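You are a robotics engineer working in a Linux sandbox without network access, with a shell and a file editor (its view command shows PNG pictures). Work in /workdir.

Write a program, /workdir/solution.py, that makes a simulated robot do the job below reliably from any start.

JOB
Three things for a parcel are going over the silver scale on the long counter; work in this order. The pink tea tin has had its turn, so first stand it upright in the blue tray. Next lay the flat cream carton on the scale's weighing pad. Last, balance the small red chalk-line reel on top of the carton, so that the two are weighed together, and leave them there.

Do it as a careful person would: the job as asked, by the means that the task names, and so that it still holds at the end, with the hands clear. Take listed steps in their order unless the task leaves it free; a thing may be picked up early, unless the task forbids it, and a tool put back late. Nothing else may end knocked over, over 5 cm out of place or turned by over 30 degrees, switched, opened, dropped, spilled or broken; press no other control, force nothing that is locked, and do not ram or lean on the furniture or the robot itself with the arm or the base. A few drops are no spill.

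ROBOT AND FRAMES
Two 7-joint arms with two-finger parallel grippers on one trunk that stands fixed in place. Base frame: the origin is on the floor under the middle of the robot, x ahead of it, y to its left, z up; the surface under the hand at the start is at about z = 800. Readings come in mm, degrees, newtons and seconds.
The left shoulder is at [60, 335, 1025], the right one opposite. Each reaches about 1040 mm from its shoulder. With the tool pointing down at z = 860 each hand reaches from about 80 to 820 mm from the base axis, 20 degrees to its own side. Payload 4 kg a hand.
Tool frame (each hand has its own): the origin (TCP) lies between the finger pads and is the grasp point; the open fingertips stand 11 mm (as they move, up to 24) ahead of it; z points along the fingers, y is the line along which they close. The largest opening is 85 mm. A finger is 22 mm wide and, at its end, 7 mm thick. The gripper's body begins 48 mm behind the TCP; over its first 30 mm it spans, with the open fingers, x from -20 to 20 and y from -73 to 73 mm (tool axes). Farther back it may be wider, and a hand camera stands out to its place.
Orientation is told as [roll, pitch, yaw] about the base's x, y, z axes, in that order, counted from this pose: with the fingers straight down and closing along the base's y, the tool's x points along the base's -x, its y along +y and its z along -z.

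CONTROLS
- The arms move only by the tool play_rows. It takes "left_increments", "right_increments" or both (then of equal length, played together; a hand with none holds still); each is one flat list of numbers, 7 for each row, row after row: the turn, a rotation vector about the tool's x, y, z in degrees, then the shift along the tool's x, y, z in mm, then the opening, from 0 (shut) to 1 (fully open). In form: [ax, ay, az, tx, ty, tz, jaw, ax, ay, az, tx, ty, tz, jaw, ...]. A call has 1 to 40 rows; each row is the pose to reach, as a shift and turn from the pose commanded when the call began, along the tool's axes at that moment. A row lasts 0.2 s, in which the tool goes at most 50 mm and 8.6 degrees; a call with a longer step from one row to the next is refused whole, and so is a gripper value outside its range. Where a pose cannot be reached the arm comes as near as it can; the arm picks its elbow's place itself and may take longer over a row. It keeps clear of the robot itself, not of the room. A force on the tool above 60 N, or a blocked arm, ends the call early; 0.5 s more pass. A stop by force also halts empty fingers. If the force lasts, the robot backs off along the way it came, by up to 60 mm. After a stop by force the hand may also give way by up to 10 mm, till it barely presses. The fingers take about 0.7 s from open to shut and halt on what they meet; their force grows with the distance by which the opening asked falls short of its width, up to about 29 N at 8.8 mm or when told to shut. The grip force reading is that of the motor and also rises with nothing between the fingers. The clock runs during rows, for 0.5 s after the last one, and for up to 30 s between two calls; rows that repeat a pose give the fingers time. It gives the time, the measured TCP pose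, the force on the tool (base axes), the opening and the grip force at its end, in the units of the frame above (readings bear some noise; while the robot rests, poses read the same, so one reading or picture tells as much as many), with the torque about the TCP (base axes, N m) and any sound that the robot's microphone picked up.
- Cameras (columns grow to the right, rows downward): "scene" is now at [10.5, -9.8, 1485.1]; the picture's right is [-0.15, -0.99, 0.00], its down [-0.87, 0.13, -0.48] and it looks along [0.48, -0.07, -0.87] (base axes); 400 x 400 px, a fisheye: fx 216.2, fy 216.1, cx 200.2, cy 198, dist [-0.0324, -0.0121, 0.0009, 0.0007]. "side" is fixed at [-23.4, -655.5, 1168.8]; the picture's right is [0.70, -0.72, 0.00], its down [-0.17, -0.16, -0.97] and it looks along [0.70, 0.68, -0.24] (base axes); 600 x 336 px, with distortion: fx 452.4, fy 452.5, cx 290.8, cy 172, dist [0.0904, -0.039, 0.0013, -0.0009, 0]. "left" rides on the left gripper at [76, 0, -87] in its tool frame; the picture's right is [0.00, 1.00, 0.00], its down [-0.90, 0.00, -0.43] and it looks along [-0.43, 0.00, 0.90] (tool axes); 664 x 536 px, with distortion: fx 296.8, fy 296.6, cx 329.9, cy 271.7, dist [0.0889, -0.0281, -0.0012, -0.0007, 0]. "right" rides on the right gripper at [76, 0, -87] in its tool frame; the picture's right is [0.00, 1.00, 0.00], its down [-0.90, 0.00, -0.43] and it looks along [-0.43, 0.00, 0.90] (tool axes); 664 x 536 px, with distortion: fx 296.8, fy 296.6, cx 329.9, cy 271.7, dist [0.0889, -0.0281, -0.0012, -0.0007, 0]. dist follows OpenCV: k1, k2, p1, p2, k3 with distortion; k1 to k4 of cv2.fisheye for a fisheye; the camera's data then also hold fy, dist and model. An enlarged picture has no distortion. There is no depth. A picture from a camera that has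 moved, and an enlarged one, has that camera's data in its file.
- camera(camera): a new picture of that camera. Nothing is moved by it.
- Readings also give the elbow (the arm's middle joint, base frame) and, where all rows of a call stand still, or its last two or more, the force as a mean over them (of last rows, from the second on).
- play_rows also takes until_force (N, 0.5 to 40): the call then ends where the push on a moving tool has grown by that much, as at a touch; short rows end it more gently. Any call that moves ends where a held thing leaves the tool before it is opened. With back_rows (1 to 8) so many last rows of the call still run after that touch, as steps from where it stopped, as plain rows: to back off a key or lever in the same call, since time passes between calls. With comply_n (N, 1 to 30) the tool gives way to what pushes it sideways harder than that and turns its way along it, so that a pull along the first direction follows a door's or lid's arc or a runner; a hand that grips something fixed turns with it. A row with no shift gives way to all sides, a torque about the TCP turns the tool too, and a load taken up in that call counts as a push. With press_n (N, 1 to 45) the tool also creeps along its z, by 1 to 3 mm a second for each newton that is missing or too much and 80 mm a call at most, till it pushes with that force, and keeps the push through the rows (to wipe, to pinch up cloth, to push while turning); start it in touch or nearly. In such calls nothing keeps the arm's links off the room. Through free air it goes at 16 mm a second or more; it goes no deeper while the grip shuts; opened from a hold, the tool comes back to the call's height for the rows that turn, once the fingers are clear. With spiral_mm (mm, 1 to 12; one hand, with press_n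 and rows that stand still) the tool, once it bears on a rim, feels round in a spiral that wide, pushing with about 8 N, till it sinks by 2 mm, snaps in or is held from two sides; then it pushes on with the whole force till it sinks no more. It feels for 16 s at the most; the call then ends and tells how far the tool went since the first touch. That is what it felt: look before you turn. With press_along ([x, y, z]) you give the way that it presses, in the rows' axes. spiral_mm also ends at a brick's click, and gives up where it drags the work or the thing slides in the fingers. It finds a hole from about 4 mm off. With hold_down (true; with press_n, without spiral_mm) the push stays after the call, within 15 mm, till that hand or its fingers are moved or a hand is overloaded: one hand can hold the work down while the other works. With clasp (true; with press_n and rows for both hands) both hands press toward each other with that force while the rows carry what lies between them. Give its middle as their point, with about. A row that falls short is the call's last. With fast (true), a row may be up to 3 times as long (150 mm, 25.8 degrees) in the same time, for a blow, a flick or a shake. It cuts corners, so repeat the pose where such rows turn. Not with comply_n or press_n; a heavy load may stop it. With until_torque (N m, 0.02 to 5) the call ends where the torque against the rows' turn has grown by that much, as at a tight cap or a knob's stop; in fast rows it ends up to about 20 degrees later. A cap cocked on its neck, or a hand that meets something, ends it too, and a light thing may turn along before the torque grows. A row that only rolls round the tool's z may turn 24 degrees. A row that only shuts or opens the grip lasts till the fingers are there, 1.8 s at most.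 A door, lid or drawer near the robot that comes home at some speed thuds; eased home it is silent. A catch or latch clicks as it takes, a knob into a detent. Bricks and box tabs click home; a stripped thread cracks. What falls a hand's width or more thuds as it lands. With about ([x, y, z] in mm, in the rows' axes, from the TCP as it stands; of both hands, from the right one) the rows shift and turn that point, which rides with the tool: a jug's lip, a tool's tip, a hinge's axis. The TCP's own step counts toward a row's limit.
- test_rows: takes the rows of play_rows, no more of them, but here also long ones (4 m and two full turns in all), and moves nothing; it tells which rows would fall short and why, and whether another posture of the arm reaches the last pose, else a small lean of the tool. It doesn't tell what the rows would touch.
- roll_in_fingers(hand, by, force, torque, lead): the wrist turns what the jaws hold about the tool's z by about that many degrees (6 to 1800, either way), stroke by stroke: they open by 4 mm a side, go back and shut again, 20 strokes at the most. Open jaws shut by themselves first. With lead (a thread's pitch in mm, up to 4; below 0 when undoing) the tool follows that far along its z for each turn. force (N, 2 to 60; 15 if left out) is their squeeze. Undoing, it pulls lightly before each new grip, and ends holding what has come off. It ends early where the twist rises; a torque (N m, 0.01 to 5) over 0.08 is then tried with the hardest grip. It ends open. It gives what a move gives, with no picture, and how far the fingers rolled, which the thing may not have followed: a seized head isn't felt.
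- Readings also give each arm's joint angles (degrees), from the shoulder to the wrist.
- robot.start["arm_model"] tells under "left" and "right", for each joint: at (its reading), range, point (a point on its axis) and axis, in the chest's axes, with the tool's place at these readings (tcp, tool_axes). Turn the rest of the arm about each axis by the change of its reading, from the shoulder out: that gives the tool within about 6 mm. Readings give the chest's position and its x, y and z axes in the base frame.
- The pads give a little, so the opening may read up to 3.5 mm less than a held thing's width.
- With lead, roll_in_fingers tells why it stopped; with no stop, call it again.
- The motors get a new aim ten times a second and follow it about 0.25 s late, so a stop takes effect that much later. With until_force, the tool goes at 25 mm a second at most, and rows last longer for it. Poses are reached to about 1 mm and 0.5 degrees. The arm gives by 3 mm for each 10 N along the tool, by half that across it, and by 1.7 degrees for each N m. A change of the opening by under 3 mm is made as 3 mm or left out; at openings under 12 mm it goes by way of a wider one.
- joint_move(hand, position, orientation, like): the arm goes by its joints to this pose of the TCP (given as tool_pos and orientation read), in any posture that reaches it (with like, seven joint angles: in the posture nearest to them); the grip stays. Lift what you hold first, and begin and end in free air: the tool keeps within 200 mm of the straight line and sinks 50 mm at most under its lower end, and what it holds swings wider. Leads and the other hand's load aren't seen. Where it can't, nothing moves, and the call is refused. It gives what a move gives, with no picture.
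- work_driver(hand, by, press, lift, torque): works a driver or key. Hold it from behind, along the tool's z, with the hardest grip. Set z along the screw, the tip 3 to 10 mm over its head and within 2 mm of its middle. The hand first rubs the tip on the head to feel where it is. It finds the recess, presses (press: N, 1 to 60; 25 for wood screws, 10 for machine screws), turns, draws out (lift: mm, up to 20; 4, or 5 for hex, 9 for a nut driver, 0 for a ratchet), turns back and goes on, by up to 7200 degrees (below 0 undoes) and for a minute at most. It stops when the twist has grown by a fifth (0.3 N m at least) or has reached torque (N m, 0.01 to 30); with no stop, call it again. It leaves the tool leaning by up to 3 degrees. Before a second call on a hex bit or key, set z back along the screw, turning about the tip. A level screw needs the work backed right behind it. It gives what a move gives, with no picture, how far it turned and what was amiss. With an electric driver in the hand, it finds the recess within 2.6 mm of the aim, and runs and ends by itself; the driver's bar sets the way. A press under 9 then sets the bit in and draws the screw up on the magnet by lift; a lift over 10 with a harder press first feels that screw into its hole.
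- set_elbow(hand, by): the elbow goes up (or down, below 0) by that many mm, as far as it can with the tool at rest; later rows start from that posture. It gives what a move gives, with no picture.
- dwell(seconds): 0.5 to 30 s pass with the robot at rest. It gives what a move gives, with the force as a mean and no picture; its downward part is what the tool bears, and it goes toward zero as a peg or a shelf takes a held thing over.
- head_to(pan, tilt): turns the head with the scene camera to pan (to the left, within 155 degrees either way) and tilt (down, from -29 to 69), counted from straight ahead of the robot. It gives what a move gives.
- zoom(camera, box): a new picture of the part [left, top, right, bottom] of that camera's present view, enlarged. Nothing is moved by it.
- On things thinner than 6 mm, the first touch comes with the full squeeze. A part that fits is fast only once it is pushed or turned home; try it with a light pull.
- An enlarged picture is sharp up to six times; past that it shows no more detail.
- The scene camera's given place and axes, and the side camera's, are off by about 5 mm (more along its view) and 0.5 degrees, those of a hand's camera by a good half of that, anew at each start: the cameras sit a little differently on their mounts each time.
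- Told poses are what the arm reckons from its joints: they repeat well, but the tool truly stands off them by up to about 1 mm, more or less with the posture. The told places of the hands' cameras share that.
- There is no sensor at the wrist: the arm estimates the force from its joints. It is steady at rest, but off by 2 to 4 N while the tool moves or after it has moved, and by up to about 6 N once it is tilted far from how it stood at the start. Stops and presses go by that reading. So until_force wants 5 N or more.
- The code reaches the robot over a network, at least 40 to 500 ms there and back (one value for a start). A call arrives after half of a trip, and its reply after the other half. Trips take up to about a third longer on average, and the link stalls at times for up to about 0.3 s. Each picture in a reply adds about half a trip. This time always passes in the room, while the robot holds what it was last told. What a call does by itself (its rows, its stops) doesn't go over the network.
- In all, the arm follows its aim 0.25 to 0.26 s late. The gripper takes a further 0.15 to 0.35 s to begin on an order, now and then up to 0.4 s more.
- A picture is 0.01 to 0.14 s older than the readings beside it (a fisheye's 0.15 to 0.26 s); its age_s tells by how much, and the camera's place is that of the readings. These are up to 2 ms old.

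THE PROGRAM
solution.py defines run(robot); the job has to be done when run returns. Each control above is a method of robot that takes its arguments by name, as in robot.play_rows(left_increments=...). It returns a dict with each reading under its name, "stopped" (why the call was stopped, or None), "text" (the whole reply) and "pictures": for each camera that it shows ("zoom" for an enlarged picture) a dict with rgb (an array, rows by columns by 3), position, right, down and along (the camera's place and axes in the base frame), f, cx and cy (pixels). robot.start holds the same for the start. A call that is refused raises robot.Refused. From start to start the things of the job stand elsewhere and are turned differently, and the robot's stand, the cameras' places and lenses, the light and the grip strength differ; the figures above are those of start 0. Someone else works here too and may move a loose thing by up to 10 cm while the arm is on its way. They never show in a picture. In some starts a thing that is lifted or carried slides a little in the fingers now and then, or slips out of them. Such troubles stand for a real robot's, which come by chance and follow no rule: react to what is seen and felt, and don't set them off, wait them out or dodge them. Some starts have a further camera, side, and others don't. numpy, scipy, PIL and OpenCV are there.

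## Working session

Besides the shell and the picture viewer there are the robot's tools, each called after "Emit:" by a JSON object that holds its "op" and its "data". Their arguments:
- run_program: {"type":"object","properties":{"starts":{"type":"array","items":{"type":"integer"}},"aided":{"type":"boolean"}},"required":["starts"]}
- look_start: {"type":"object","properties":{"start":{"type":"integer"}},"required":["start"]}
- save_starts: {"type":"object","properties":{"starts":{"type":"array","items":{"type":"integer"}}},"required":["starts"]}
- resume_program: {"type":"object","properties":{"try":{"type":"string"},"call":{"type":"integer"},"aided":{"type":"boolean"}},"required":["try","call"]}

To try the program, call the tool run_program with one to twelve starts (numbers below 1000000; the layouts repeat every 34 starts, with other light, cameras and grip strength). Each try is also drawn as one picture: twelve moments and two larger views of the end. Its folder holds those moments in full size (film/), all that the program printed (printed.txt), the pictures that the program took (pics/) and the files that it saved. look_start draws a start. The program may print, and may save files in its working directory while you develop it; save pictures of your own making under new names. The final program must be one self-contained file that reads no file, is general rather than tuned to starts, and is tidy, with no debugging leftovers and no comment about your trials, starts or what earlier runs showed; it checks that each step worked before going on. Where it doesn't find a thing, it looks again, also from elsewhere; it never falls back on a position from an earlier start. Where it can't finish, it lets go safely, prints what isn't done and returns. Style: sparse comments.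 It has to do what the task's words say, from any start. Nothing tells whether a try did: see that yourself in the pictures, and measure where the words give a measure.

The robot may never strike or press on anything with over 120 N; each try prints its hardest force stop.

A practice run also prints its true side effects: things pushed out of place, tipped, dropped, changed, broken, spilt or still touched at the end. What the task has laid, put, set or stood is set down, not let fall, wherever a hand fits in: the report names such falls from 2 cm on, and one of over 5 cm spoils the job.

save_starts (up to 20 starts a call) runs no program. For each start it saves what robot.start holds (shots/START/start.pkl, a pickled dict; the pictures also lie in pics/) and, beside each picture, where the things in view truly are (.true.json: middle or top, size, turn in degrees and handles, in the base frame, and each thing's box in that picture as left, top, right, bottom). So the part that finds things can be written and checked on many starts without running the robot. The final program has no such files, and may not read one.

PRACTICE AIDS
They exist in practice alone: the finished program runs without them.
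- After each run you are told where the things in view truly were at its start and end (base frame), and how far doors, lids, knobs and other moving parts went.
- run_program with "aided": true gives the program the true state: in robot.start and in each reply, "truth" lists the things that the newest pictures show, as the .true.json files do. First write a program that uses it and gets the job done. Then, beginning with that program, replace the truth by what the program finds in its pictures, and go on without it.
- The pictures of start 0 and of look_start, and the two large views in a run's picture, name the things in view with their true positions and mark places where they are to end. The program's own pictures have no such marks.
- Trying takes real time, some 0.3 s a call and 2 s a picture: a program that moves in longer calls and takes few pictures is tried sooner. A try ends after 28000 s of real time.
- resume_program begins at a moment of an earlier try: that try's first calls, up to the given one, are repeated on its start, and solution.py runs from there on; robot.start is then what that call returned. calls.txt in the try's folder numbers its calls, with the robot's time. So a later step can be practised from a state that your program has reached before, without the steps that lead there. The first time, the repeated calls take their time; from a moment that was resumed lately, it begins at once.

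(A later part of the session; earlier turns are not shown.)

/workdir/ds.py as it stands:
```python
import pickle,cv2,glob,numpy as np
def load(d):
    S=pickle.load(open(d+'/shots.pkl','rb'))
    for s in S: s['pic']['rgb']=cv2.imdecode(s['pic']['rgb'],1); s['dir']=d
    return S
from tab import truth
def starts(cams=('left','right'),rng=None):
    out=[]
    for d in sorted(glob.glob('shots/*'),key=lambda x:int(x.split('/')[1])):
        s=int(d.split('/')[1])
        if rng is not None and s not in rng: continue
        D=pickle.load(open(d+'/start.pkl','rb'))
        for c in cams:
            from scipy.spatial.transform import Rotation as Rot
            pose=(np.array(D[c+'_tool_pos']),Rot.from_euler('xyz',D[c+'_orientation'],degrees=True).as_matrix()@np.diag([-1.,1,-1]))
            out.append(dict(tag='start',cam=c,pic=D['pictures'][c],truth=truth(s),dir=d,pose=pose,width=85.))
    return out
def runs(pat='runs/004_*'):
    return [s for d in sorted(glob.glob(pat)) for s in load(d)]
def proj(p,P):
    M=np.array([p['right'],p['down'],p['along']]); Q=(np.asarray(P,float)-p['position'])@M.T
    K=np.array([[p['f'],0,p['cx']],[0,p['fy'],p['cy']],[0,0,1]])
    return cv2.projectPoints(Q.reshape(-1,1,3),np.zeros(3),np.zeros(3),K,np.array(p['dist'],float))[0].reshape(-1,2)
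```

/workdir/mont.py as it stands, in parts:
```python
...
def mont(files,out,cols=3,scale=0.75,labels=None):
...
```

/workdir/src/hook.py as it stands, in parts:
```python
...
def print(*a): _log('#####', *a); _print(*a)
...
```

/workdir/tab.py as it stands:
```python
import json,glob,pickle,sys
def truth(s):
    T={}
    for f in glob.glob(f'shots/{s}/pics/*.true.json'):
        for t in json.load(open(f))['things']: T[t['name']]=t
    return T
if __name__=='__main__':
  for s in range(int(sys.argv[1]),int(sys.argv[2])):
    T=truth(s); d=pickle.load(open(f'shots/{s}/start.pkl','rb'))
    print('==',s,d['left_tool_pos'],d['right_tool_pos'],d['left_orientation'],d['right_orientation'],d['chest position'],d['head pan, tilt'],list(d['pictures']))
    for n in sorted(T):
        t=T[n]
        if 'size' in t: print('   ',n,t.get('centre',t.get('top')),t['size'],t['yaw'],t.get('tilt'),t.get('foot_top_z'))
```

Emit:
{"op": "run_program", "data": {"starts": [1,2,3,4,5,6,7,8,9,10,11,12], "aided": true}}

```text
start 1: the program ran to its end; ended at 167 s after 98 calls; force stops 0; side effects: none; picture: runs/006_start1/film.png
truly, at the start (base frame, mm): tea tin middle [548.0, 108.0, 874.0], turned -90.0 degrees; parts tray middle [513.0, 350.0, 820.0], turned 1.0 degrees; small carton middle [561.0, -190.0, 809.0], turned 22.0 degrees; parts scale pan top [548.0, 108.0, 818.0], turned -90.0 degrees; chalk line reel middle [413.0, -182.0, 813.0], turned 28.0 degrees; lid middle [548.0, 108.0, 925.0], turned -90.0 degrees; disc sander switch middle [476.0, -420.0, 871.0], slid to 0.0 (shut 0.0, open 12.0); disc sander middle [473.0, -414.0, 856.0], turned -58.0 degrees; concealed hinge middle [430.0, 318.0, 810.0], turned -1.0 degrees; parts scale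 tare button middle [444.0, 53.0, 819.0], slid to -0.0 (shut 0.0, open 2.0); concealed hinge arm middle [478.0, 317.0, 811.0], turned to -0.0 degrees (shut 0.0, open 100.0); parts scale middle [530.0, 108.0, 809.0], turned -90.0 degrees
truly, at the end (base frame, mm): tea tin middle [576.0, 359.0, 860.0], turned -90.0 degrees; parts tray middle [513.0, 350.0, 820.0], turned 1.0 degrees; small carton middle [550.0, 112.0, 827.0], turned 90.0 degrees; parts scale pan top [548.0, 108.0, 818.0], turned -90.0 degrees; chalk line reel middle [549.0, 113.0, 849.0], turned 90.0 degrees; disc sander switch middle [476.0, -420.0, 871.0], slid to 0.0 (shut 0.0, open 12.0); disc sander middle [473.0, -414.0, 856.0], turned -58.0 degrees; lid middle [576.0, 359.0, 911.0], turned -90.0 degrees; parts scale tare button middle [444.0, 53.0, 819.0], slid to -0.0 (shut 0.0, open 2.0); concealed hinge middle [430.0, 318.0, 810.0], turned -1.0 degrees; concealed hinge arm middle [478.0, 317.0, 811.0], turned to -0.0 degrees (shut 0.0, open 100.0); parts scale middle [530.0, 108.0, 809.0], turned -90.0 degrees; wad of brown packing middle [620.0, 750.0, 870.0], turned -90.0 degrees
truly, parts that move: disc sander switch slides from 0 (shut) to 12 (open) mm: 0 at the start, 0 to 0 on the way, 0 at the end; parts scale tare button slides from 0 (shut) to 2 (open) mm: -0 at the start, -0 to -0 on the way, -0 at the end; concealed hinge arm turns from 0 (shut) to 100 (open) degrees: -0 at the start, -0 to -0 on the way, -0 at the end; right middle base cupboard door turns from 0 (shut) to 100 (open) degrees: 0 at the start, 0 to 0 on the way, 0 at the end
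Done: the tin stands in the tray, and the reel rests on the carton on the scale's pad.

start 2: the program ran to its end; ended at 375 s after 240 calls; force stops 0; side effects: none; picture: runs/006_start2/film.png
truly, at the start (base frame, mm): tea tin middle [459.0, -50.0, 874.0], turned -90.0 degrees; parts tray middle [480.0, 237.0, 820.0], turned 82.0 degrees; small carton middle [543.0, -245.0, 809.0], turned 122.0 degrees; parts scale pan top [459.0, -50.0, 818.0], turned -90.0 degrees; chalk line reel middle [380.0, -246.0, 813.0], turned 135.0 degrees; lid middle [459.0, -50.0, 925.0], turned -90.0 degrees; parts scale tare button middle [355.0, -105.0, 819.0], slid to -0.0 (shut 0.0, open 2.0); parts scale middle [441.0, -50.0, 809.0], turned -90.0 degrees; concealed hinge middle [499.0, 151.0, 810.0], turned 81.0 degrees; disc sander switch middle [426.0, -520.0, 871.0], slid to 0.0 (shut 0.0, open 12.0); concealed hinge arm middle [507.0, 197.0, 811.0], turned to -0.0 degrees (shut 0.0, open 100.0); disc sander middle [423.0, -514.0, 856.0], turned -58.0 degrees
truly, at the end (base frame, mm): tea tin middle [479.0, 292.0, 860.0], turned -90.0 degrees; parts tray middle [480.0, 237.0, 820.0], turned 82.0 degrees; small carton middle [458.0, -49.0, 827.0], turned 89.0 degrees; parts scale pan top [459.0, -50.0, 818.0], turned -90.0 degrees; chalk line reel middle [459.0, -51.0, 849.0], turned -91.0 degrees; parts scale middle [441.0, -50.0, 809.0], turned -90.0 degrees; parts scale tare button middle [355.0, -105.0, 819.0], slid to -0.0 (shut 0.0, open 2.0); concealed hinge middle [499.0, 151.0, 810.0], turned 81.0 degrees; lid middle [479.0, 292.0, 911.0], turned -90.0 degrees; concealed hinge arm middle [507.0, 197.0, 811.0], turned to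 -0.0 degrees (shut 0.0, open 100.0); wad of brown packing middle [570.0, 650.0, 870.0], turned -90.0 degrees; water level tube middle [784.0, -23.0, 808.0]; rubbing stone middle [683.0, 205.0, 810.0], turned -35.0 degrees
truly, parts that move: parts scale tare button slides from 0 (shut) to 2 (open) mm: -0 at the start, -0 to -0 on the way, -0 at the end; disc sander switch slides from 0 (shut) to 12 (open) mm: 0 at the start, 0 to 0 on the way, 0 at the end; concealed hinge arm turns from 0 (shut) to 100 (open) degrees: -0 at the start, -0 to -0 on the way, -0 at the end; right middle base cupboard door turns from 0 (shut) to 100 (open) degrees: 0 at the start, 0 to 0 on the way, 0 at the end
balance reel on carton: the reel does not rest on the carton
balance reel on carton: the fingers did not close on it
balance reel on carton: the fingers did not close on it
balance reel on carton: the fingers did not close on it
balance reel on carton: the fingers did not close on it
Stopped (the fingers did not close on it). Not done: balance reel on carton

start 3: the program ran to its end; ended at 342 s after 268 calls; force stops 0; side effects: none; picture: runs/006_start3/film.png
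truly, at the start (base frame, mm): tea tin middle [448.0, 89.0, 874.0], turned -90.0 degrees; parts tray middle [411.0, 289.0, 820.0], turned 173.0 degrees; small carton middle [502.0, -83.0, 809.0], turned -146.0 degrees; chalk line reel middle [500.0, -202.0, 813.0], turned -96.0 degrees; lid middle [448.0, 89.0, 925.0], turned -90.0 degrees; concealed hinge arm middle [450.0, 316.0, 811.0], turned to -0.0 degrees (shut 0.0, open 100.0); concealed hinge middle [497.0, 309.0, 810.0], turned 171.0 degrees; parts scale middle [430.0, 89.0, 809.0], turned -90.0 degrees; parts scale tare button middle [344.0, 34.0, 819.0], slid to -0.0 (shut 0.0, open 2.0); disc sander switch middle [376.0, -470.0, 871.0], slid to 0.0 (shut 0.0, open 12.0)
truly, at the end (base frame, mm): tea tin middle [357.0, 296.0, 860.0], turned -90.0 degrees; parts tray middle [411.0, 289.0, 820.0], turned 173.0 degrees; small carton middle [449.0, 88.0, 827.0], turned -90.0 degrees; parts scale pan top [448.0, 89.0, 818.0], turned -90.0 degrees; chalk line reel middle [450.0, 87.0, 849.0], turned -90.0 degrees; parts scale middle [430.0, 89.0, 809.0], turned -90.0 degrees; parts scale tare button middle [344.0, 34.0, 819.0], slid to -0.0 (shut 0.0, open 2.0); lid middle [357.0, 296.0, 911.0], turned -90.0 degrees; concealed hinge middle [497.0, 309.0, 810.0], turned 171.0 degrees; concealed hinge arm middle [450.0, 316.0, 811.0], turned to -0.0 degrees (shut 0.0, open 100.0); water level tube middle [734.0, 27.0, 808.0]; wad of brown packing middle [520.0, 700.0, 870.0], turned -90.0 degrees; rubbing stone middle [672.0, 344.0, 810.0], turned -35.0 degrees
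truly, parts that move: concealed hinge arm turns from 0 (shut) to 100 (open) degrees: -0 at the start, -0 to -0 on the way, -0 at the end; parts scale tare button slides from 0 (shut) to 2 (open) mm: -0 at the start, -0 to -0 on the way, -0 at the end; disc sander switch slides from 0 (shut) to 12 (open) mm: 0 at the start, 0 to 0 on the way, 0 at the end
balance reel on carton: the reel does not rest on the carton
balance reel on carton: the reel does not rest on the carton
balance reel on carton: the reel does not rest on the carton
balance reel on carton: the reel does not rest on the carton
balance reel on carton: the reel does not rest on the carton
Stopped (the reel does not rest on the carton). Not done: balance reel on carton

start 4: the program ran to its end; ended at 167 s after 98 calls; force stops 0; side effects: none; picture: runs/006_start4/film.png
truly, at the start (base frame, mm): tea tin middle [448.0, 68.0, 874.0], turned -90.0 degrees; parts tray middle [499.0, 308.0, 820.0], turned -89.0 degrees; small carton middle [597.0, -351.0, 809.0], turned -111.0 degrees; chalk line reel middle [384.0, -148.0, 813.0], turned 57.0 degrees; lid middle [448.0, 68.0, 925.0], turned -90.0 degrees; parts scale middle [430.0, 68.0, 809.0], turned -90.0 degrees; parts scale tare button middle [344.0, 13.0, 819.0], slid to -0.0 (shut 0.0, open 2.0); disc sander switch middle [376.0, -470.0, 871.0], slid to 0.0 (shut 0.0, open 12.0); concealed hinge arm middle [466.0, 343.0, 811.0], turned to -0.0 degrees (shut 0.0, open 100.0); disc sander middle [373.0, -464.0, 856.0], turned -58.0 degrees; concealed hinge middle [467.0, 390.0, 810.0], turned -91.0 degrees; rubbing stone middle [672.0, 322.0, 810.0], turned -35.0 degrees; water level tube middle [734.0, 27.0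, 808.0]
truly, at the end (base frame, mm): tea tin middle [500.0, 246.0, 860.0], turned -91.0 degrees; parts tray middle [499.0, 308.0, 820.0], turned -89.0 degrees; small carton middle [448.0, 69.0, 827.0], turned -90.0 degrees; parts scale pan top [448.0, 68.0, 818.0], turned -90.0 degrees; chalk line reel middle [449.0, 67.0, 849.0], turned 89.0 degrees; parts scale tare button middle [344.0, 13.0, 819.0], slid to -0.0 (shut 0.0, open 2.0); disc sander switch middle [376.0, -470.0, 871.0], slid to 0.0 (shut 0.0, open 12.0); concealed hinge middle [467.0, 390.0, 810.0], turned -91.0 degrees; disc sander middle [373.0, -464.0, 856.0], turned -58.0 degrees; lid middle [500.0, 246.0, 911.0], turned -91.0 degrees; wad of brown packing middle [520.0, 700.0, 870.0], turned -90.0 degrees; concealed hinge arm middle [466.0, 343.0, 811.0], turned to -0.0 degrees (shut 0.0, open 100.0); parts scale middle [430.0, 68.0, 809.0], turned -90.0 degrees
truly, parts that move: parts scale tare button slides from 0 (shut) to 2 (open) mm: -0 at the start, -0 to -0 on the way, -0 at the end; disc sander switch slides from 0 (shut) to 12 (open) mm: 0 at the start, 0 to 0 on the way, 0 at the end; concealed hinge arm turns from 0 (shut) to 100 (open) degrees: -0 at the start, -0 to -0 on the way, -0 at the end
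Done: the tin stands in the tray, and the reel rests on the carton on the scale's pad.

start 5: the program ran to its end; ended at 342 s after 250 calls; force stops 0; side effects: none; picture: runs/006_start5/film.png
truly, at the start (base frame, mm): tea tin middle [498.0, 136.0, 874.0], turned -90.0 degrees; parts tray middle [480.0, 356.0, 820.0], turned 0.0 degrees; small carton middle [480.0, -122.0, 809.0], turned 163.0 degrees; parts scale pan top [498.0, 136.0, 818.0], turned -90.0 degrees; chalk line reel middle [423.0, 4.0, 813.0], turned 148.0 degrees; lid middle [498.0, 136.0, 925.0], turned -90.0 degrees; concealed hinge arm middle [444.0, 324.0, 811.0], turned to -0.0 degrees (shut 0.0, open 100.0); concealed hinge middle [397.0, 325.0, 810.0], turned -2.0 degrees; parts scale middle [480.0, 136.0, 809.0], turned -90.0 degrees; parts scale tare button middle [394.0, 81.0, 819.0], slid to -0.0 (shut 0.0, open 2.0); rubbing stone middle [722.0, 391.0, 810.0], turned -35.0 degrees; water level tube middle [784.0, 77.0, 808.0]
truly, at the end (base frame, mm): tea tin middle [523.0, 323.0, 860.0], turned -57.0 degrees; parts tray middle [480.0, 354.0, 820.0], turned 0.0 degrees; small carton middle [499.0, 139.0, 827.0], turned 90.0 degrees; parts scale pan top [498.0, 136.0, 818.0], turned -90.0 degrees; chalk line reel middle [502.0, 139.0, 849.0], turned -89.0 degrees; disc sander switch middle [426.0, -420.0, 871.0], slid to 0.0 (shut 0.0, open 12.0); lid middle [523.0, 323.0, 911.0], turned -57.0 degrees; disc sander middle [423.0, -414.0, 856.0], turned -58.0 degrees; concealed hinge middle [397.0, 324.0, 810.0], turned -2.0 degrees; concealed hinge arm middle [444.0, 322.0, 811.0], turned to -0.0 degrees (shut 0.0, open 100.0); parts scale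 tare button middle [394.0, 81.0, 819.0], slid to -0.0 (shut 0.0, open 2.0); wad of brown packing middle [570.0, 750.0, 870.0], turned -90.0 degrees; parts scale middle [480.0, 136.0, 809.0], turned -90.0 degrees
truly, parts that move: concealed hinge arm turns from 0 (shut) to 100 (open) degrees: -0 at the start, -0 to -0 on the way, -0 at the end; parts scale tare button slides from 0 (shut) to 2 (open) mm: -0 at the start, -0 to -0 on the way, -0 at the end; disc sander switch slides from 0 (shut) to 12 (open) mm: 0 at the start, 0 to 0 on the way, 0 at the end
balance reel on carton: the reel does not rest on the carton
balance reel on carton: the reel keeps getting away from the fingers
Done: the tin stands in the tray, and the reel rests on the carton on the scale's pad.

start 6: the program ran to its end; ended at 199 s after 149 calls; force stops 0; side effects: none; picture: runs/006_start6/film.png
truly, at the start (base frame, mm): tea tin middle [548.0, 61.0, 874.0], turned -90.0 degrees; parts tray middle [477.0, 271.0, 820.0], turned 174.0 degrees; small carton middle [689.0, -293.0, 809.0], turned 95.0 degrees; parts scale pan top [548.0, 61.0, 818.0], turned -90.0 degrees; chalk line reel middle [548.0, -179.0, 813.0], turned 164.0 degrees; lid middle [548.0, 61.0, 925.0], turned -90.0 degrees; concealed hinge arm middle [516.0, 299.0, 811.0], turned to -0.0 degrees (shut 0.0, open 100.0); parts scale tare button middle [444.0, 6.0, 819.0], slid to -0.0 (shut 0.0, open 2.0); parts scale middle [530.0, 61.0, 809.0], turned -90.0 degrees; concealed hinge middle [563.0, 293.0, 810.0], turned 172.0 degrees; disc sander switch middle [476.0, -470.0, 871.0], slid to 0.0 (shut 0.0, open 12.0); disc sander middle [473.0, -464.0, 856.0], turned -58.0 degrees
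truly, at the end (base frame, mm): tea tin middle [422.0, 272.0, 860.0], turned -90.0 degrees; parts tray middle [477.0, 271.0, 820.0], turned 174.0 degrees; small carton middle [550.0, 64.0, 827.0], turned 90.0 degrees; parts scale pan top [548.0, 61.0, 818.0], turned -90.0 degrees; chalk line reel middle [551.0, 64.0, 849.0], turned 91.0 degrees; lid middle [422.0, 272.0, 911.0], turned -90.0 degrees; parts scale tare button middle [444.0, 6.0, 819.0], slid to -0.0 (shut 0.0, open 2.0); disc sander switch middle [476.0, -470.0, 871.0], slid to 0.0 (shut 0.0, open 12.0); disc sander middle [473.0, -464.0, 856.0], turned -58.0 degrees; parts scale middle [530.0, 61.0, 809.0], turned -90.0 degrees; concealed hinge arm middle [516.0, 299.0, 811.0], turned to -0.0 degrees (shut 0.0, open 100.0); wad of brown packing middle [620.0, 700.0, 870.0], turned -90.0 degrees; concealed hinge middle [563.0, 293.0, 810.0], turned 172.0 degrees
truly, parts that move: concealed hinge arm turns from 0 (shut) to 100 (open) degrees: -0 at the start, -0 to -0 on the way, -0 at the end; parts scale tare button slides from 0 (shut) to 2 (open) mm: -0 at the start, -0 to -0 on the way, -0 at the end; disc sander switch slides from 0 (shut) to 12 (open) mm: 0 at the start, 0 to 0 on the way, 0 at the end
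balance reel on carton: the reel does not rest on the carton
Done: the tin stands in the tray, and the reel rests on the carton on the scale's pad.

start 7: the program ran to its end; ended at 260 s after 187 calls; force stops 0; side effects: none; picture: runs/006_start7/film.png
truly, at the start (base frame, mm): tea tin middle [548.0, 89.0, 874.0], turned -90.0 degrees; parts tray middle [530.0, 309.0, 820.0], turned 0.0 degrees; small carton middle [546.0, -165.0, 809.0], turned 28.0 degrees; parts scale pan top [548.0, 89.0, 818.0], turned -90.0 degrees; chalk line reel middle [462.0, -44.0, 813.0], turned 125.0 degrees; lid middle [548.0, 89.0, 925.0], turned -90.0 degrees; parts scale tare button middle [444.0, 34.0, 819.0], slid to -0.0 (shut 0.0, open 2.0); concealed hinge middle [447.0, 278.0, 810.0], turned -2.0 degrees; concealed hinge arm middle [494.0, 277.0, 811.0], turned to -0.0 degrees (shut 0.0, open 100.0); parts scale middle [530.0, 89.0, 809.0], turned -90.0 degrees; disc sander switch middle [476.0, -470.0, 871.0], slid to 0.0 (shut 0.0, open 12.0); disc sander middle [473.0, -464.0, 856.0], turned -58.0 degrees; rubbing stone middle [772.0, 344.0, 810.0], turned -35.0 degrees
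truly, at the end (base frame, mm): tea tin middle [592.0, 321.0, 860.0], turned -91.0 degrees; parts tray middle [530.0, 309.0, 820.0], turned 0.0 degrees; small carton middle [548.0, 93.0, 827.0], turned 90.0 degrees; parts scale pan top [548.0, 89.0, 818.0], turned -90.0 degrees; chalk line reel middle [552.0, 94.0, 849.0], turned -90.0 degrees; disc sander switch middle [476.0, -470.0, 871.0], slid to 0.0 (shut 0.0, open 12.0); parts scale tare button middle [444.0, 34.0, 819.0], slid to -0.0 (shut 0.0, open 2.0); lid middle [592.0, 321.0, 911.0], turned -91.0 degrees; disc sander middle [473.0, -464.0, 856.0], turned -58.0 degrees; concealed hinge middle [447.0, 278.0, 810.0], turned -2.0 degrees; parts scale middle [530.0, 89.0, 809.0], turned -90.0 degrees; concealed hinge arm middle [494.0, 277.0, 811.0], turned to -0.0 degrees (shut 0.0, open 100.0); wad of brown packing middle [620.0, 700.0, 870.0], turned -90.0 degrees
truly, parts that move: parts scale tare button slides from 0 (shut) to 2 (open) mm: -0 at the start, -0 to -0 on the way, -0 at the end; concealed hinge arm turns from 0 (shut) to 100 (open) degrees: -0 at the start, -0 to -0 on the way, -0 at the end; disc sander switch slides from 0 (shut) to 12 (open) mm: 0 at the start, 0 to 0 on the way, 0 at the end; right middle base cupboard door turns from 0 (shut) to 100 (open) degrees: 0 at the start, 0 to 0 on the way, 0 at the end
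balance reel on carton: the reel does not rest on the carton
Done: the tin stands in the tray, and the reel rests on the carton on the scale's pad.

start 8: the program ran to its end; ended at 395 s after 293 calls; force stops 0; side effects: none; picture: runs/006_start8/film.png
truly, at the start (base frame, mm): tea tin middle [448.0, 73.0, 874.0], turned -90.0 degrees; parts tray middle [430.0, 293.0, 820.0], turned 0.0 degrees; small carton middle [596.0, -235.0, 809.0], turned 160.0 degrees; chalk line reel middle [331.0, -259.0, 813.0], turned 142.0 degrees; lid middle [448.0, 73.0, 925.0], turned -90.0 degrees; concealed hinge arm middle [394.0, 261.0, 811.0], turned to -0.0 degrees (shut 0.0, open 100.0); concealed hinge middle [347.0, 262.0, 810.0], turned -2.0 degrees; parts scale middle [430.0, 73.0, 809.0], turned -90.0 degrees; parts scale tare button middle [344.0, 18.0, 819.0], slid to -0.0 (shut 0.0, open 2.0); rubbing stone middle [672.0, 327.0, 810.0], turned -35.0 degrees; disc sander switch middle [376.0, -470.0, 871.0], slid to 0.0 (shut 0.0, open 12.0); disc sander middle [373.0, -464.0, 856.0], turned -58.0 degrees
truly, at the end (base frame, mm): tea tin middle [492.0, 294.0, 860.0], turned -91.0 degrees; parts tray middle [430.0, 293.0, 820.0], turned 0.0 degrees; small carton middle [450.0, 75.0, 827.0], turned 90.0 degrees; parts scale pan top [448.0, 73.0, 818.0], turned -90.0 degrees; chalk line reel middle [452.0, 74.0, 849.0], turned -90.0 degrees; lid middle [492.0, 294.0, 911.0], turned -91.0 degrees; disc sander switch middle [376.0, -470.0, 871.0], slid to 0.0 (shut 0.0, open 12.0); parts scale tare button middle [344.0, 18.0, 819.0], slid to -0.0 (shut 0.0, open 2.0); disc sander middle [373.0, -464.0, 856.0], turned -58.0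 degrees; wad of brown packing middle [520.0, 700.0, 870.0], turned -90.0 degrees; parts scale middle [430.0, 73.0, 809.0], turned -90.0 degrees; concealed hinge arm middle [394.0, 261.0, 811.0], turned to -0.0 degrees (shut 0.0, open 100.0); concealed hinge middle [347.0, 262.0, 810.0], turned -2.0 degrees
truly, parts that move: concealed hinge arm turns from 0 (shut) to 100 (open) degrees: -0 at the start, -0 to -0 on the way, -0 at the end; parts scale tare button slides from 0 (shut) to 2 (open) mm: -0 at the start, -0 to -0 on the way, -0 at the end; disc sander switch slides from 0 (shut) to 12 (open) mm: 0 at the start, 0 to 0 on the way, 0 at the end; right middle base cupboard door turns from 0 (shut) to 100 (open) degrees: 0 at the start, 0 to 0 on the way, 0 at the end
balance reel on carton: the reel does not rest on the carton
balance reel on carton: the reel keeps getting away from the fingers
balance reel on carton: the reel keeps getting away from the fingers
Done: the tin stands in the tray, and the reel rests on the carton on the scale's pad.

start 9: the program ran to its end; ended at 218 s after 157 calls; force stops 0; side effects: none; picture: runs/006_start9/film.png
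truly, at the start (base frame, mm): tea tin middle [498.0, 106.0, 874.0], turned -90.0 degrees; parts tray middle [411.0, 326.0, 820.0], turned 1.0 degrees; small carton middle [557.0, -128.0, 809.0], turned 31.0 degrees; parts scale pan top [498.0, 106.0, 818.0], turned -90.0 degrees; chalk line reel middle [574.0, -29.0, 813.0], turned -165.0 degrees; lid middle [498.0, 106.0, 925.0], turned -90.0 degrees; concealed hinge arm middle [376.0, 293.0, 811.0], turned to -0.0 degrees (shut 0.0, open 100.0); concealed hinge middle [329.0, 293.0, 810.0], turned 0.0 degrees; parts scale middle [480.0, 106.0, 809.0], turned -90.0 degrees; parts scale tare button middle [394.0, 51.0, 819.0], slid to -0.0 (shut 0.0, open 2.0); disc sander switch middle [426.0, -420.0, 871.0], slid to 0.0 (shut 0.0, open 12.0); disc sander middle [423.0, -414.0, 856.0], turned -58.0 degrees; rubbing stone middle [722.0, 360.0, 810.0], turned -35.0 degrees
truly, at the end (base frame, mm): tea tin middle [473.0, 333.0, 860.0], turned -90.0 degrees; parts tray middle [411.0, 326.0, 820.0], turned 2.0 degrees; small carton middle [499.0, 108.0, 827.0], turned 90.0 degrees; parts scale pan top [498.0, 106.0, 818.0], turned -90.0 degrees; chalk line reel middle [497.0, 108.0, 849.0], turned -90.0 degrees; lid middle [473.0, 333.0, 911.0], turned -90.0 degrees; disc sander switch middle [426.0, -420.0, 871.0], slid to 0.0 (shut 0.0, open 12.0); disc sander middle [423.0, -414.0, 856.0], turned -58.0 degrees; parts scale tare button middle [394.0, 51.0, 819.0], slid to -0.0 (shut 0.0, open 2.0); concealed hinge arm middle [376.0, 293.0, 811.0], turned to -0.0 degrees (shut 0.0, open 100.0); concealed hinge middle [329.0, 293.0, 810.0], turned 0.0 degrees; parts scale middle [480.0, 106.0, 809.0], turned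 -90.0 degrees; wad of brown packing middle [570.0, 750.0, 870.0], turned -90.0 degrees
truly, parts that move: concealed hinge arm turns from 0 (shut) to 100 (open) degrees: -0 at the start, -0 to -0 on the way, -0 at the end; parts scale tare button slides from 0 (shut) to 2 (open) mm: -0 at the start, -0 to -0 on the way, -0 at the end; disc sander switch slides from 0 (shut) to 12 (open) mm: 0 at the start, 0 to 0 on the way, 0 at the end
balance reel on carton: the reel does not rest on the carton
balance reel on carton: the reel does not rest on the carton
Done: the tin stands in the tray, and the reel rests on the carton on the scale's pad.

start 10: the program ran to its end; ended at 137 s after 96 calls; force stops 0; side effects: none; picture: runs/006_start10/film.png
truly, at the start (base frame, mm): tea tin middle [498.0, 107.0, 874.0], turned -90.0 degrees; parts tray middle [480.0, 327.0, 820.0], turned 0.0 degrees; small carton middle [524.0, -204.0, 809.0], turned 69.0 degrees; parts scale pan top [498.0, 107.0, 818.0], turned -90.0 degrees; chalk line reel middle [426.0, -63.0, 813.0], turned 74.0 degrees; lid middle [498.0, 107.0, 925.0], turned -90.0 degrees; concealed hinge arm middle [444.0, 295.0, 811.0], turned to -0.0 degrees (shut 0.0, open 100.0); concealed hinge middle [397.0, 296.0, 810.0], turned -2.0 degrees; parts scale tare button middle [394.0, 52.0, 819.0], slid to -0.0 (shut 0.0, open 2.0); parts scale middle [480.0, 107.0, 809.0], turned -90.0 degrees; rubbing stone middle [722.0, 362.0, 810.0], turned -35.0 degrees; wad of brown packing middle [570.0, 650.0, 870.0], turned -90.0 degrees; disc sander switch middle [426.0, -520.0, 871.0], slid to 0.0 (shut 0.0, open 12.0); disc sander middle [423.0, -514.0, 856.0], turned -58.0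 degrees
truly, at the end (base frame, mm): tea tin middle [538.0, 328.0, 860.0], turned -91.0 degrees; parts tray middle [480.0, 327.0, 820.0], turned 0.0 degrees; small carton middle [502.0, 108.0, 827.0], turned 90.0 degrees; parts scale pan top [498.0, 107.0, 818.0], turned -90.0 degrees; chalk line reel middle [501.0, 107.0, 849.0], turned 90.0 degrees; lid middle [538.0, 328.0, 911.0], turned -91.0 degrees; parts scale tare button middle [394.0, 52.0, 819.0], slid to -0.0 (shut 0.0, open 2.0); wad of brown packing middle [570.0, 650.0, 870.0], turned -90.0 degrees; disc sander switch middle [426.0, -520.0, 871.0], slid to 0.0 (shut 0.0, open 12.0); concealed hinge middle [397.0, 296.0, 810.0], turned -2.0 degrees; concealed hinge arm middle [444.0, 295.0, 811.0], turned to -0.0 degrees (shut 0.0, open 100.0); disc sander middle [423.0, -514.0, 856.0], turned -58.0 degrees; parts scale middle [480.0, 107.0, 809.0], turned -90.0 degrees
truly, parts that move: concealed hinge arm turns from 0 (shut) to 100 (open) degrees: -0 at the start, -0 to -0 on the way, -0 at the end; parts scale tare button slides from 0 (shut) to 2 (open) mm: -0 at the start, -0 to -0 on the way, -0 at the end; disc sander switch slides from 0 (shut) to 12 (open) mm: 0 at the start, 0 to 0 on the way, 0 at the end
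Done: the tin stands in the tray, and the reel rests on the carton on the scale's pad.

start 11: the program ran to its end; ended at 229 s after 135 calls; force stops 0; side effects: none; picture: runs/006_start11/film.png
truly, at the start (base frame, mm): tea tin middle [498.0, 46.0, 874.0], turned -90.0 degrees; parts tray middle [447.0, 282.0, 820.0], turned -150.0 degrees; small carton middle [572.0, -128.0, 809.0], turned 109.0 degrees; parts scale pan top [498.0, 46.0, 818.0], turned -90.0 degrees; chalk line reel middle [417.0, -180.0, 813.0], turned -141.0 degrees; lid middle [498.0, 46.0, 925.0], turned -90.0 degrees; parts scale tare button middle [394.0, -9.0, 819.0], slid to -0.0 (shut 0.0, open 2.0); parts scale middle [480.0, 46.0, 809.0], turned -90.0 degrees; concealed hinge arm middle [462.0, 328.0, 811.0], turned to -0.0 degrees (shut 0.0, open 100.0); disc sander switch middle [426.0, -470.0, 871.0], slid to 0.0 (shut 0.0, open 12.0); concealed hinge middle [504.0, 350.0, 810.0], turned -152.0 degrees; disc sander middle [423.0, -464.0, 856.0], turned -58.0 degrees
truly, at the end (base frame, mm): tea tin middle [395.0, 256.0, 860.0], turned -90.0 degrees; parts tray middle [447.0, 282.0, 820.0], turned -150.0 degrees; small carton middle [499.0, 48.0, 827.0], turned 90.0 degrees; parts scale pan top [498.0, 46.0, 818.0], turned -90.0 degrees; chalk line reel middle [503.0, 50.0, 849.0], turned -90.0 degrees; parts scale tare button middle [394.0, -9.0, 819.0], slid to -0.0 (shut 0.0, open 2.0); lid middle [395.0, 256.0, 911.0], turned -90.0 degrees; disc sander switch middle [426.0, -470.0, 871.0], slid to 0.0 (shut 0.0, open 12.0); disc sander middle [423.0, -464.0, 856.0], turned -58.0 degrees; parts scale middle [480.0, 46.0, 809.0], turned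 -90.0 degrees; concealed hinge arm middle [462.0, 328.0, 811.0], turned to -0.0 degrees (shut 0.0, open 100.0); concealed hinge middle [504.0, 350.0, 810.0], turned -152.0 degrees; wad of brown packing middle [570.0, 700.0, 870.0], turned -90.0 degrees
truly, parts that move: parts scale tare button slides from 0 (shut) to 2 (open) mm: -0 at the start, -0 to -0 on the way, -0 at the end; concealed hinge arm turns from 0 (shut) to 100 (open) degrees: -0 at the start, -0 to -0 on the way, -0 at the end; disc sander switch slides from 0 (shut) to 12 (open) mm: 0 at the start, 0 to 0 on the way, 0 at the end; right middle base cupboard door turns from 0 (shut) to 100 (open) degrees: 0 at the start, 0 to 0 on the way, 0 at the end
balance reel on carton: the reel does not rest on the carton
Done: the tin stands in the tray, and the reel rests on the carton on the scale's pad.

start 12: the program ran to its end; ended at 343 s after 239 calls; force stops 0; side effects: none; picture: runs/006_start12/film.png
truly, at the start (base frame, mm): tea tin middle [448.0, 30.0, 874.0], turned -90.0 degrees; parts tray middle [371.0, 274.0, 820.0], turned 87.0 degrees; small carton middle [659.0, -272.0, 809.0], turned -106.0 degrees; parts scale pan top [448.0, 30.0, 818.0], turned -90.0 degrees; chalk line reel middle [354.0, -210.0, 813.0], turned -105.0 degrees; lid middle [448.0, 30.0, 925.0], turned -90.0 degrees; concealed hinge middle [398.0, 190.0, 810.0], turned 86.0 degrees; concealed hinge arm middle [402.0, 237.0, 811.0], turned to -0.0 degrees (shut 0.0, open 100.0); parts scale middle [430.0, 30.0, 809.0], turned -90.0 degrees; parts scale tare button middle [344.0, -25.0, 819.0], slid to -0.0 (shut 0.0, open 2.0); disc sander switch middle [376.0, -470.0, 871.0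], slid to 0.0 (shut 0.0, open 12.0); disc sander middle [373.0, -464.0, 856.0], turned -58.0 degrees; rubbing stone middle [672.0, 285.0, 810.0], turned -35.0 degrees; water level tube middle [734.0, 27.0, 808.0]
truly, at the end (base frame, mm): tea tin middle [438.0, 25.0, 874.0], turned -88.0 degrees; parts tray middle [371.0, 274.0, 820.0], turned 87.0 degrees; small carton middle [659.0, -272.0, 809.0], turned -106.0 degrees; parts scale pan top [448.0, 30.0, 818.0], turned -90.0 degrees; chalk line reel middle [354.0, -210.0, 813.0], turned -105.0 degrees; lid middle [438.0, 25.0, 925.0], turned -88.0 degrees; parts scale tare button middle [344.0, -25.0, 819.0], slid to -0.0 (shut 0.0, open 2.0); parts scale middle [430.0, 30.0, 809.0], turned -90.0 degrees; concealed hinge middle [398.0, 190.0, 810.0], turned 86.0 degrees; concealed hinge arm middle [402.0, 237.0, 811.0], turned to -0.0 degrees (shut 0.0, open 100.0); water level tube middle [734.0, 27.0, 808.0]; rubbing stone middle [672.0, 285.0, 810.0], turned -35.0 degrees; disc sander switch middle [376.0, -470.0, 871.0], slid to 0.0 (shut 0.0, open 12.0); disc sander middle [373.0, -464.0, 856.0], turned -58.0 degrees
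truly, parts that move: concealed hinge arm turns from 0 (shut) to 100 (open) degrees: -0 at the start, -0 to -0 on the way, -0 at the end; parts scale tare button slides from 0 (shut) to 2 (open) mm: -0 at the start, -0 to -0 on the way, -0 at the end; disc sander switch slides from 0 (shut) to 12 (open) mm: 0 at the start, 0 to 0 on the way, 0 at the end
stand tin in tray: the tray does not stay in its place
stand tin in tray: the tray does not stay in its place
stand tin in tray: the tray does not stay in its place
stand tin in tray: the tray does not stay in its place
stand tin in tray: the tray does not stay in its place
Stopped (the tray does not stay in its place). Not done: stand tin in tray, lay carton on pad, balance reel on carton
```

```bash
cd /workdir && for s in 2 3 5 6 7 8 9 11; do echo == $s; grep -B10 -m1 '#####' runs/006_start$s/log.txt | grep -E 'look [0-9]|reel\(' | cut -c1-150; done; echo; grep -E 'tray|#####' runs/006_start12/log.txt | grep -v '<' | head -20; grep -E '^\s+look' runs/006_start12/log.txt | head -20
```

```text
== 2
  look 42 right look_down_on<inspect<balance_reel_on_carton<persist
     detect reel(40, 26, 55) [458.9 -39.9 845.5] yaw -0.6 tilt 0.0 sup 0.72 vis 1.00 fill 0.76
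     fit reel(40, 26, 55) [458.5 -50.2 849.8] yaw -2.4 tilt 80.1 sup 1.00 vis 1.00 fill 0.77
     measure reel(40, 26, 55) [458.9 -39.9 845.5] yaw -0.6 tilt 0.0 sup 0.72 vis 1.00 fill 0.76
  look 43 right look_down_on<inspect<balance_reel_on_carton<persist
== 3
  look 38 right look_down_on<inspect<balance_reel_on_carton<persist
     detect reel(40, 26, 55) [447.8  97.5 845.5] yaw 1.0 tilt 0.0 sup 0.72 vis 1.00 fill 0.77
     fit reel(40, 26, 55) [447.7  87.4 849.9] yaw -0.7 tilt 79.9 sup 1.00 vis 1.00 fill 0.78
     measure reel(40, 26, 55) [447.8  97.5 845.5] yaw 1.0 tilt 0.0 sup 0.72 vis 1.00 fill 0.77
  look 39 right look_down_on<inspect<balance_reel_on_carton<persist
== 5
  look 39 right look_down_on<inspect<balance_reel_on_carton<persist
     detect reel(40, 26, 55) [496.6 148.2 845.5] yaw 1.1 tilt 0.0 sup 0.72 vis 1.00 fill 0.76
     fit reel(40, 26, 55) [496.8 137.9 850.4] yaw 0.3 tilt 83.9 sup 1.00 vis 1.00 fill 0.77
     measure reel(40, 26, 55) [496.6 148.2 845.5] yaw 1.1 tilt 0.0 sup 0.72 vis 1.00 fill 0.76
  look 40 right look_down_on<inspect<balance_reel_on_carton<persist
== 6
  look 41 right look_down_on<inspect<balance_reel_on_carton<persist
     detect reel(40, 26, 55) [550.4  72.5 845.5] yaw -0.0 tilt 0.0 sup 0.72 vis 1.00 fill 0.75
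     fit reel(40, 26, 55) [550.2  62.5 850.4] yaw -0.9 tilt 84.4 sup 1.00 vis 1.00 fill 0.78
     measure reel(40, 26, 55) [550.4  72.5 845.5] yaw -0.0 tilt 0.0 sup 0.72 vis 1.00 fill 0.75
  look 42 right look_down_on<inspect<balance_reel_on_carton<persist
== 7
  look 40 right look_down_on<inspect<balance_reel_on_carton<persist
     detect reel(40, 26, 55) [549.7 101.3 845.5] yaw 1.2 tilt 0.0 sup 0.72 vis 1.00 fill 0.76
     fit reel(40, 26, 55) [549.7  91.4 852.5] yaw -0.7 tilt 81.2 sup 1.00 vis 1.00 fill 0.77
     measure reel(40, 26, 55) [549.7 101.3 845.5] yaw 1.2 tilt 0.0 sup 0.72 vis 1.00 fill 0.76
  look 41 right look_down_on<inspect<balance_reel_on_carton<persist
== 8
  look 41 right look_down_on<inspect<balance_reel_on_carton<persist
     detect reel(40, 26, 55) [449.   81.3 845.5] yaw 0.6 tilt 0.0 sup 0.72 vis 1.00 fill 0.77
     fit reel(40, 26, 55) [448.9  71.3 851.5] yaw -0.4 tilt 82.8 sup 1.00 vis 1.00 fill 0.78
     measure reel(40, 26, 55) [449.   81.3 845.5] yaw 0.6 tilt 0.0 sup 0.72 vis 1.00 fill 0.77
  look 42 right look_down_on<inspect<balance_reel_on_carton<persist
== 9
  look 36 right look_down_on<inspect<balance_reel_on_carton<persist
     detect reel(40, 26, 55) [497.1 116.7 845.5] yaw 1.3 tilt 0.0 sup 0.72 vis 1.00 fill 0.76
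     fit reel(40, 26, 55) [497.1 106.6 850.9] yaw -0.2 tilt 82.5 sup 1.00 vis 1.00 fill 0.78
     measure reel(40, 26, 55) [497.1 116.7 845.5] yaw 1.3 tilt 0.0 sup 0.72 vis 1.00 fill 0.76
  look 37 right look_down_on<inspect<balance_reel_on_carton<persist
== 11
  look 36 right look_down_on<inspect<balance_reel_on_carton<persist
     detect reel(40, 26, 55) [499.7  58.8 845.5] yaw 0.9 tilt 0.0 sup 0.72 vis 1.00 fill 0.76
     fit reel(40, 26, 55) [499.4  48.7 851.4] yaw -1.2 tilt 81.0 sup 1.00 vis 1.00 fill 0.77
     measure reel(40, 26, 55) [499.7  58.8 845.5] yaw 0.9 tilt 0.0 sup 0.72 vis 1.00 fill 0.76
  look 37 right look_down_on<inspect<balance_reel_on_carton<persist

     detect tray [369.2 277.1 820. ] yaw 87.4 tilt 0.0 sup 0.87 vis 1.00 fill 0.93
     detect tray [369.1 277.2 820. ] yaw 87.4 tilt 0.0 sup 0.87 vis 1.00 fill 0.93
     detect tray [369. 277. 820.] yaw 87.4 tilt 0.0 sup 0.87 vis 1.00 fill 0.93
     detect tray [369.  277.3 820. ] yaw 87.3 tilt 0.0 sup 0.88 vis 1.00 fill 0.93
     fit tray [369.  277.1 820. ] yaw 87.4 tilt 0.0 sup 0.57 vis 1.00 fill 0.26
     detect tray [369.  277.4 820. ] yaw 87.4 tilt 0.0 sup 0.88 vis 1.00 fill 0.93
     detect tray [369.  277.3 820. ] yaw 87.3 tilt 0.0 sup 0.88 vis 1.00 fill 0.93
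     fit tray [369.  276.7 820. ] yaw 87.3 tilt 0.0 sup 0.54 vis 1.00 fill 0.26
     detect tray [369.  277.3 820. ] yaw 87.3 tilt 0.0 sup 0.88 vis 1.00 fill 0.93
     detect tray [369.1 277.1 820. ] yaw 87.3 tilt 0.0 sup 0.88 vis 1.00 fill 0.93
     fit tray [369.3 276.7 820. ] yaw 87.4 tilt 0.0 sup 0.59 vis 1.00 fill 0.26
##### stand tin in tray: the tray does not stay in its place
     detect tray [369.1 277.2 820. ] yaw 87.4 tilt 0.0 sup 0.87 vis 1.00 fill 0.93
     detect tray [369.2 277.1 820. ] yaw 87.4 tilt 0.0 sup 0.87 vis 1.00 fill 0.93
     detect tray [369.1 277.1 820. ] yaw 87.4 tilt 0.0 sup 0.88 vis 1.00 fill 0.93
     detect tray [369.1 276.7 820. ] yaw 87.3 tilt 0.0 sup 0.87 vis 1.00 fill 0.93
     fit tray [369.6 276.3 820. ] yaw 87.4 tilt 0.0 sup 0.56 vis 1.00 fill 0.26
     detect tray [369.1 276.8 820. ] yaw 87.3 tilt 0.0 sup 0.87 vis 1.00 fill 0.93
     detect tray [369.1 276.7 820. ] yaw 87.4 tilt 0.0 sup 0.89 vis 1.00 fill 0.93
     fit tray [369.3 276.5 820. ] yaw 87.4 tilt 0.0 sup 0.57 vis 1.00 fill 0.26
  look 0 right calibrate<prepare<persist<run
  look 1 right search<stand_tin_in_tray<persist<run
  look 2 left search<find_tray<stand_tin_in_tray<persist
  look 3 left search<find_tray<stand_tin_in_tray<persist
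  look 4 right see_lid<take_tin<stand_tin_in_tray<persist
  look 5 right see_lid<take_tin<stand_tin_in_tray<persist
  look 6 right see_lid<take_tin<stand_tin_in_tray<persist
  look 7 right take_tin<stand_tin_in_tray<persist<run
  look 8 right held_lid<carry_tin<stand_tin_in_tray<persist
  look 9 left search<find_tray<stand_tin_in_tray<persist
  look 10 left search<find_tray<stand_tin_in_tray<persist
  look 11 right held_lid<carry_tin<stand_tin_in_tray<persist
  look 12 left stand_tin_in_tray<persist<run<run
  look 13 right held_lid<carry_tin<stand_tin_in_tray<persist
  look 14 left search<find_tray<stand_tin_in_tray<persist
  look 15 left search<find_tray<stand_tin_in_tray<persist
  look 16 right held_lid<carry_tin<stand_tin_in_tray<persist
  look 17 left stand_tin_in_tray<persist<run<run
  look 18 right held_lid<carry_tin<stand_tin_in_tray<persist
  look 19 left search<find_tray<stand_tin_in_tray<persist
```

```bash
cd /workdir && sed -n '1,/#####/p' runs/006_start5/log.txt | sed -n '/take_tin/,/PARKED\|visit<stand_tin/p' | cut -c1-190 | sed -n '12,70p'
```

```text
     in_hand tea tin [497.7 135.  923.5] yaw 0.3 tilt 0.9 sup 1.00 vis 0.82 fill 0.98
22.3 right [497.5 124.4 889.2] -90 72 w 73.6 27.1 F [2.4, -3.6, 0.3] [-2, 61, -34, 102, -88, 40, 158]  set_jaws<grip<take_tin<stand_tin_in_tray
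23.7 right [496.5 124.2 953.1] -90 71 w 73.6 15.5 F [2.1, -1.0, -3.9] [-2, 52, -35, 102, -84, 40, 147]  move<carry_tin<stand_tin_in_tray<persist
      truth tea tin [497.0, 126.0, 922.0] -90.0 14
  look 7 right held_lid<carry_tin<stand_tin_in_tray<persist
     in_hand tea tin [496.4 137.8 970.2] yaw 0.3 tilt 14.0 sup 1.00 vis 0.76 fill 0.96
  look 8 left search<find_tray<stand_tin_in_tray<persist
     detect tray [474.6 356.6 820. ] yaw 0.2 tilt 0.0 sup 0.99 vis 1.00 fill 0.89
25.2 left [ 410.2  385.6 1140. ] 10 0 w 85.3 0.0 F [-0.7, -0.3, 0.1] [-51, 10, -51, 82, 8, 91, 171]  move<move_near<visit<find_tray
  look 9 left search<find_tray<stand_tin_in_tray<persist
     detect tray [474.6 356.5 820. ] yaw 0.2 tilt 0.0 sup 0.99 vis 1.00 fill 0.89
     free_spot (array([536.61963059, 356.6509732 , 804.        ]), np.float32(26.0))
28.5 right [535.4 347.8 966.3] -90 85 w 73.6 27.0 F [3.1, -3.0, -4.1] [20, 70, -39, 70, -91, 37, 146]  move<carry_tin<stand_tin_in_tray<persist
      truth tea tin [535.0, 356.0, 935.0] -90.0 5
  look 10 right held_lid<carry_tin<stand_tin_in_tray<persist
     in_hand tea tin [534.5 360.4 983.8] yaw 0.5 tilt 5.0 sup 1.00 vis 0.74 fill 0.98
  look 11 left stand_tin_in_tray<persist<run<run
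     fit tray [475.  356.2 820. ] yaw 0.2 tilt 0.0 sup 0.78 vis 1.00 fill 0.71
30.1 right [536.1 351.4 931. ] -90 86 w 73.6 26.9 F [1.5, -2.3, -3.8] [20, 75, -40, 68, -93, 38, 152]  move<carry_tin<stand_tin_in_tray<persist
      truth tea tin [536.0, 360.0, 900.0] -90.0 4
  look 12 right held_lid<carry_tin<stand_tin_in_tray<persist
     in_hand tea tin [535.7 363.6 949.1] yaw -0.1 tilt 3.8 sup 1.00 vis 0.75 fill 0.98
31.2 right [537.  351.4 918.3] -90 86 w 73.6 26.0 F [1.8, -1.9, -3.2] [20, 77, -39, 67, -92, 39, 151]  move<carry_tin<stand_tin_in_tray<persist
      truth tea tin [537.0, 360.0, 886.0] -90.0 4
  look 13 right held_lid<carry_tin<stand_tin_in_tray<persist
     in_hand tea tin [536.1 364.1 935.2] yaw 0.4 tilt 4.0 sup 1.00 vis 0.73 fill 0.98
35.2 right [536.4 351.2 893.9] -90 86 w 73.6 26.5 F [1.7, -3.2, -0.5] [21, 80, -39, 66, -92, 40, 153] stopped in row 15 (right hand): the force on the tool changed by as mu move<lower_to_tou
36.6 right [536.6 351.4 893.7] -90 87 w 73.6 27.0 F [1.5, -2.7, -0.3] [21, 80, -39, 66, -92, 40, 153] stopped in row 4 (right hand): the force on the tool changed by as muc move<lower_to_tou
38.1 right [536.7 351.4 893.5] -90 86 w 85.3 0.2 F [1.4, -2.3, -2.2] [21, 79, -39, 66, -92, 40, 153]  set_jaws<release<stand_tin_in_tray<persist
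40.0 right [536.2 281.2 894.6] -90 86 w 85.3 0.1 F [1.9, -2.1, -1.1] [13, 76, -39, 77, -92, 43, 158]  move<back_off<stand_tin_in_tray<persist
      truth tea tin [523.0, 323.0, 860.0] -57.0 0
  look 14 right see_lid<stand_tin_in_tray<persist<run
     fit tea tin [532.8 347.7 902.7] yaw -86.3 tilt 0.0 sup 0.40 vis 1.00 fill 0.94
     detect tea tin [521.7 325.6 907. ] yaw 33.0 tilt 0.0 sup 0.71 vis 0.95 fill 0.99
     fit tea tin [522.2 322.8 909.7] yaw 32.7 tilt 0.0 sup 0.97 vis 0.95 fill 0.98
  look 15 right stand_tin_in_tray<persist<run<run
     fit tea tin [522.1 323.  909.7] yaw 32.6 tilt 0.4 sup 0.97 vis 0.95 fill 0.98
42.1 right [536.7 281.1 943.9] -90 86 w 85.3 0.0 F [2.2, -1.6, -2.1] [12, 71, -40, 79, -92, 42, 154]  move<rise<stand_tin_in_tray<persist
43.3 right [ 536.9  281.2 1005.3] -90 86 w 85.3 0.1 F [2.5, -1.8, -2.0] [12, 64, -40, 80, -91, 40, 147]  move<move_near<rise<stand_tin_in_tray
44.7 left [ 379.4  499.8 1130.2] 25 0 w 85.3 0.1 F [0.5, 0.3, 0.7] [-66, 10, -46, 83, 7, 90, 175]  move<move_near<visit<stand_tin_in_tray
```

```bash
cd /workdir && cat > sh.py <<'EOF'
import sys
from ds import *; from mont import mont
d=sys.argv[1]; S=load(d); idx=[int(i) for i in sys.argv[2:]]
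mont([np.ascontiguousarray(S[i]['pic']['rgb'][...,::-1]) for i in idx],'m.png',cols=min(3,len(idx)),scale=0.7 if len(idx)>2 else 1,labels=[str(i) for i in idx])
EOF
python sh.py runs/006_start5 6 7 10 13 14 11; ls runs/006_start5 runs/006_start5/film; python - <<'EOF'
from tab import truth
T=truth(5)
for k in ('lid','tea tin'): print(T[k])
EOF
```

```text
runs/006_start5:
calls.txt
film
film.png
log.txt
pics
printed.txt
shots.pkl
solution.py

runs/006_start5/film:
00_0s.png
01_20s.png
02_48s.png
03_67s.png
04_85s.png
05_103s.png
06_136s.png
07_164s.png
08_194s.png
09_230s.png
10_290s.png
11_342s.png
{'name': 'lid', 'centre': [498.0, 136.0, 925.0], 'size': [82.0, 82.0, 18.0], 'yaw': -90.0, 'tilt': 0, 'foot_top_z': [916.0, 934.0], 'box': [101, 208, 225, 304]}
{'name': 'tea tin', 'centre': [498.0, 136.0, 874.0], 'size': [74.0, 74.0, 113.0], 'yaw': -90.0, 'tilt': 0, 'foot_top_z': [818.0, 931.0], 'box': [131, 186, 250, 283]}
```

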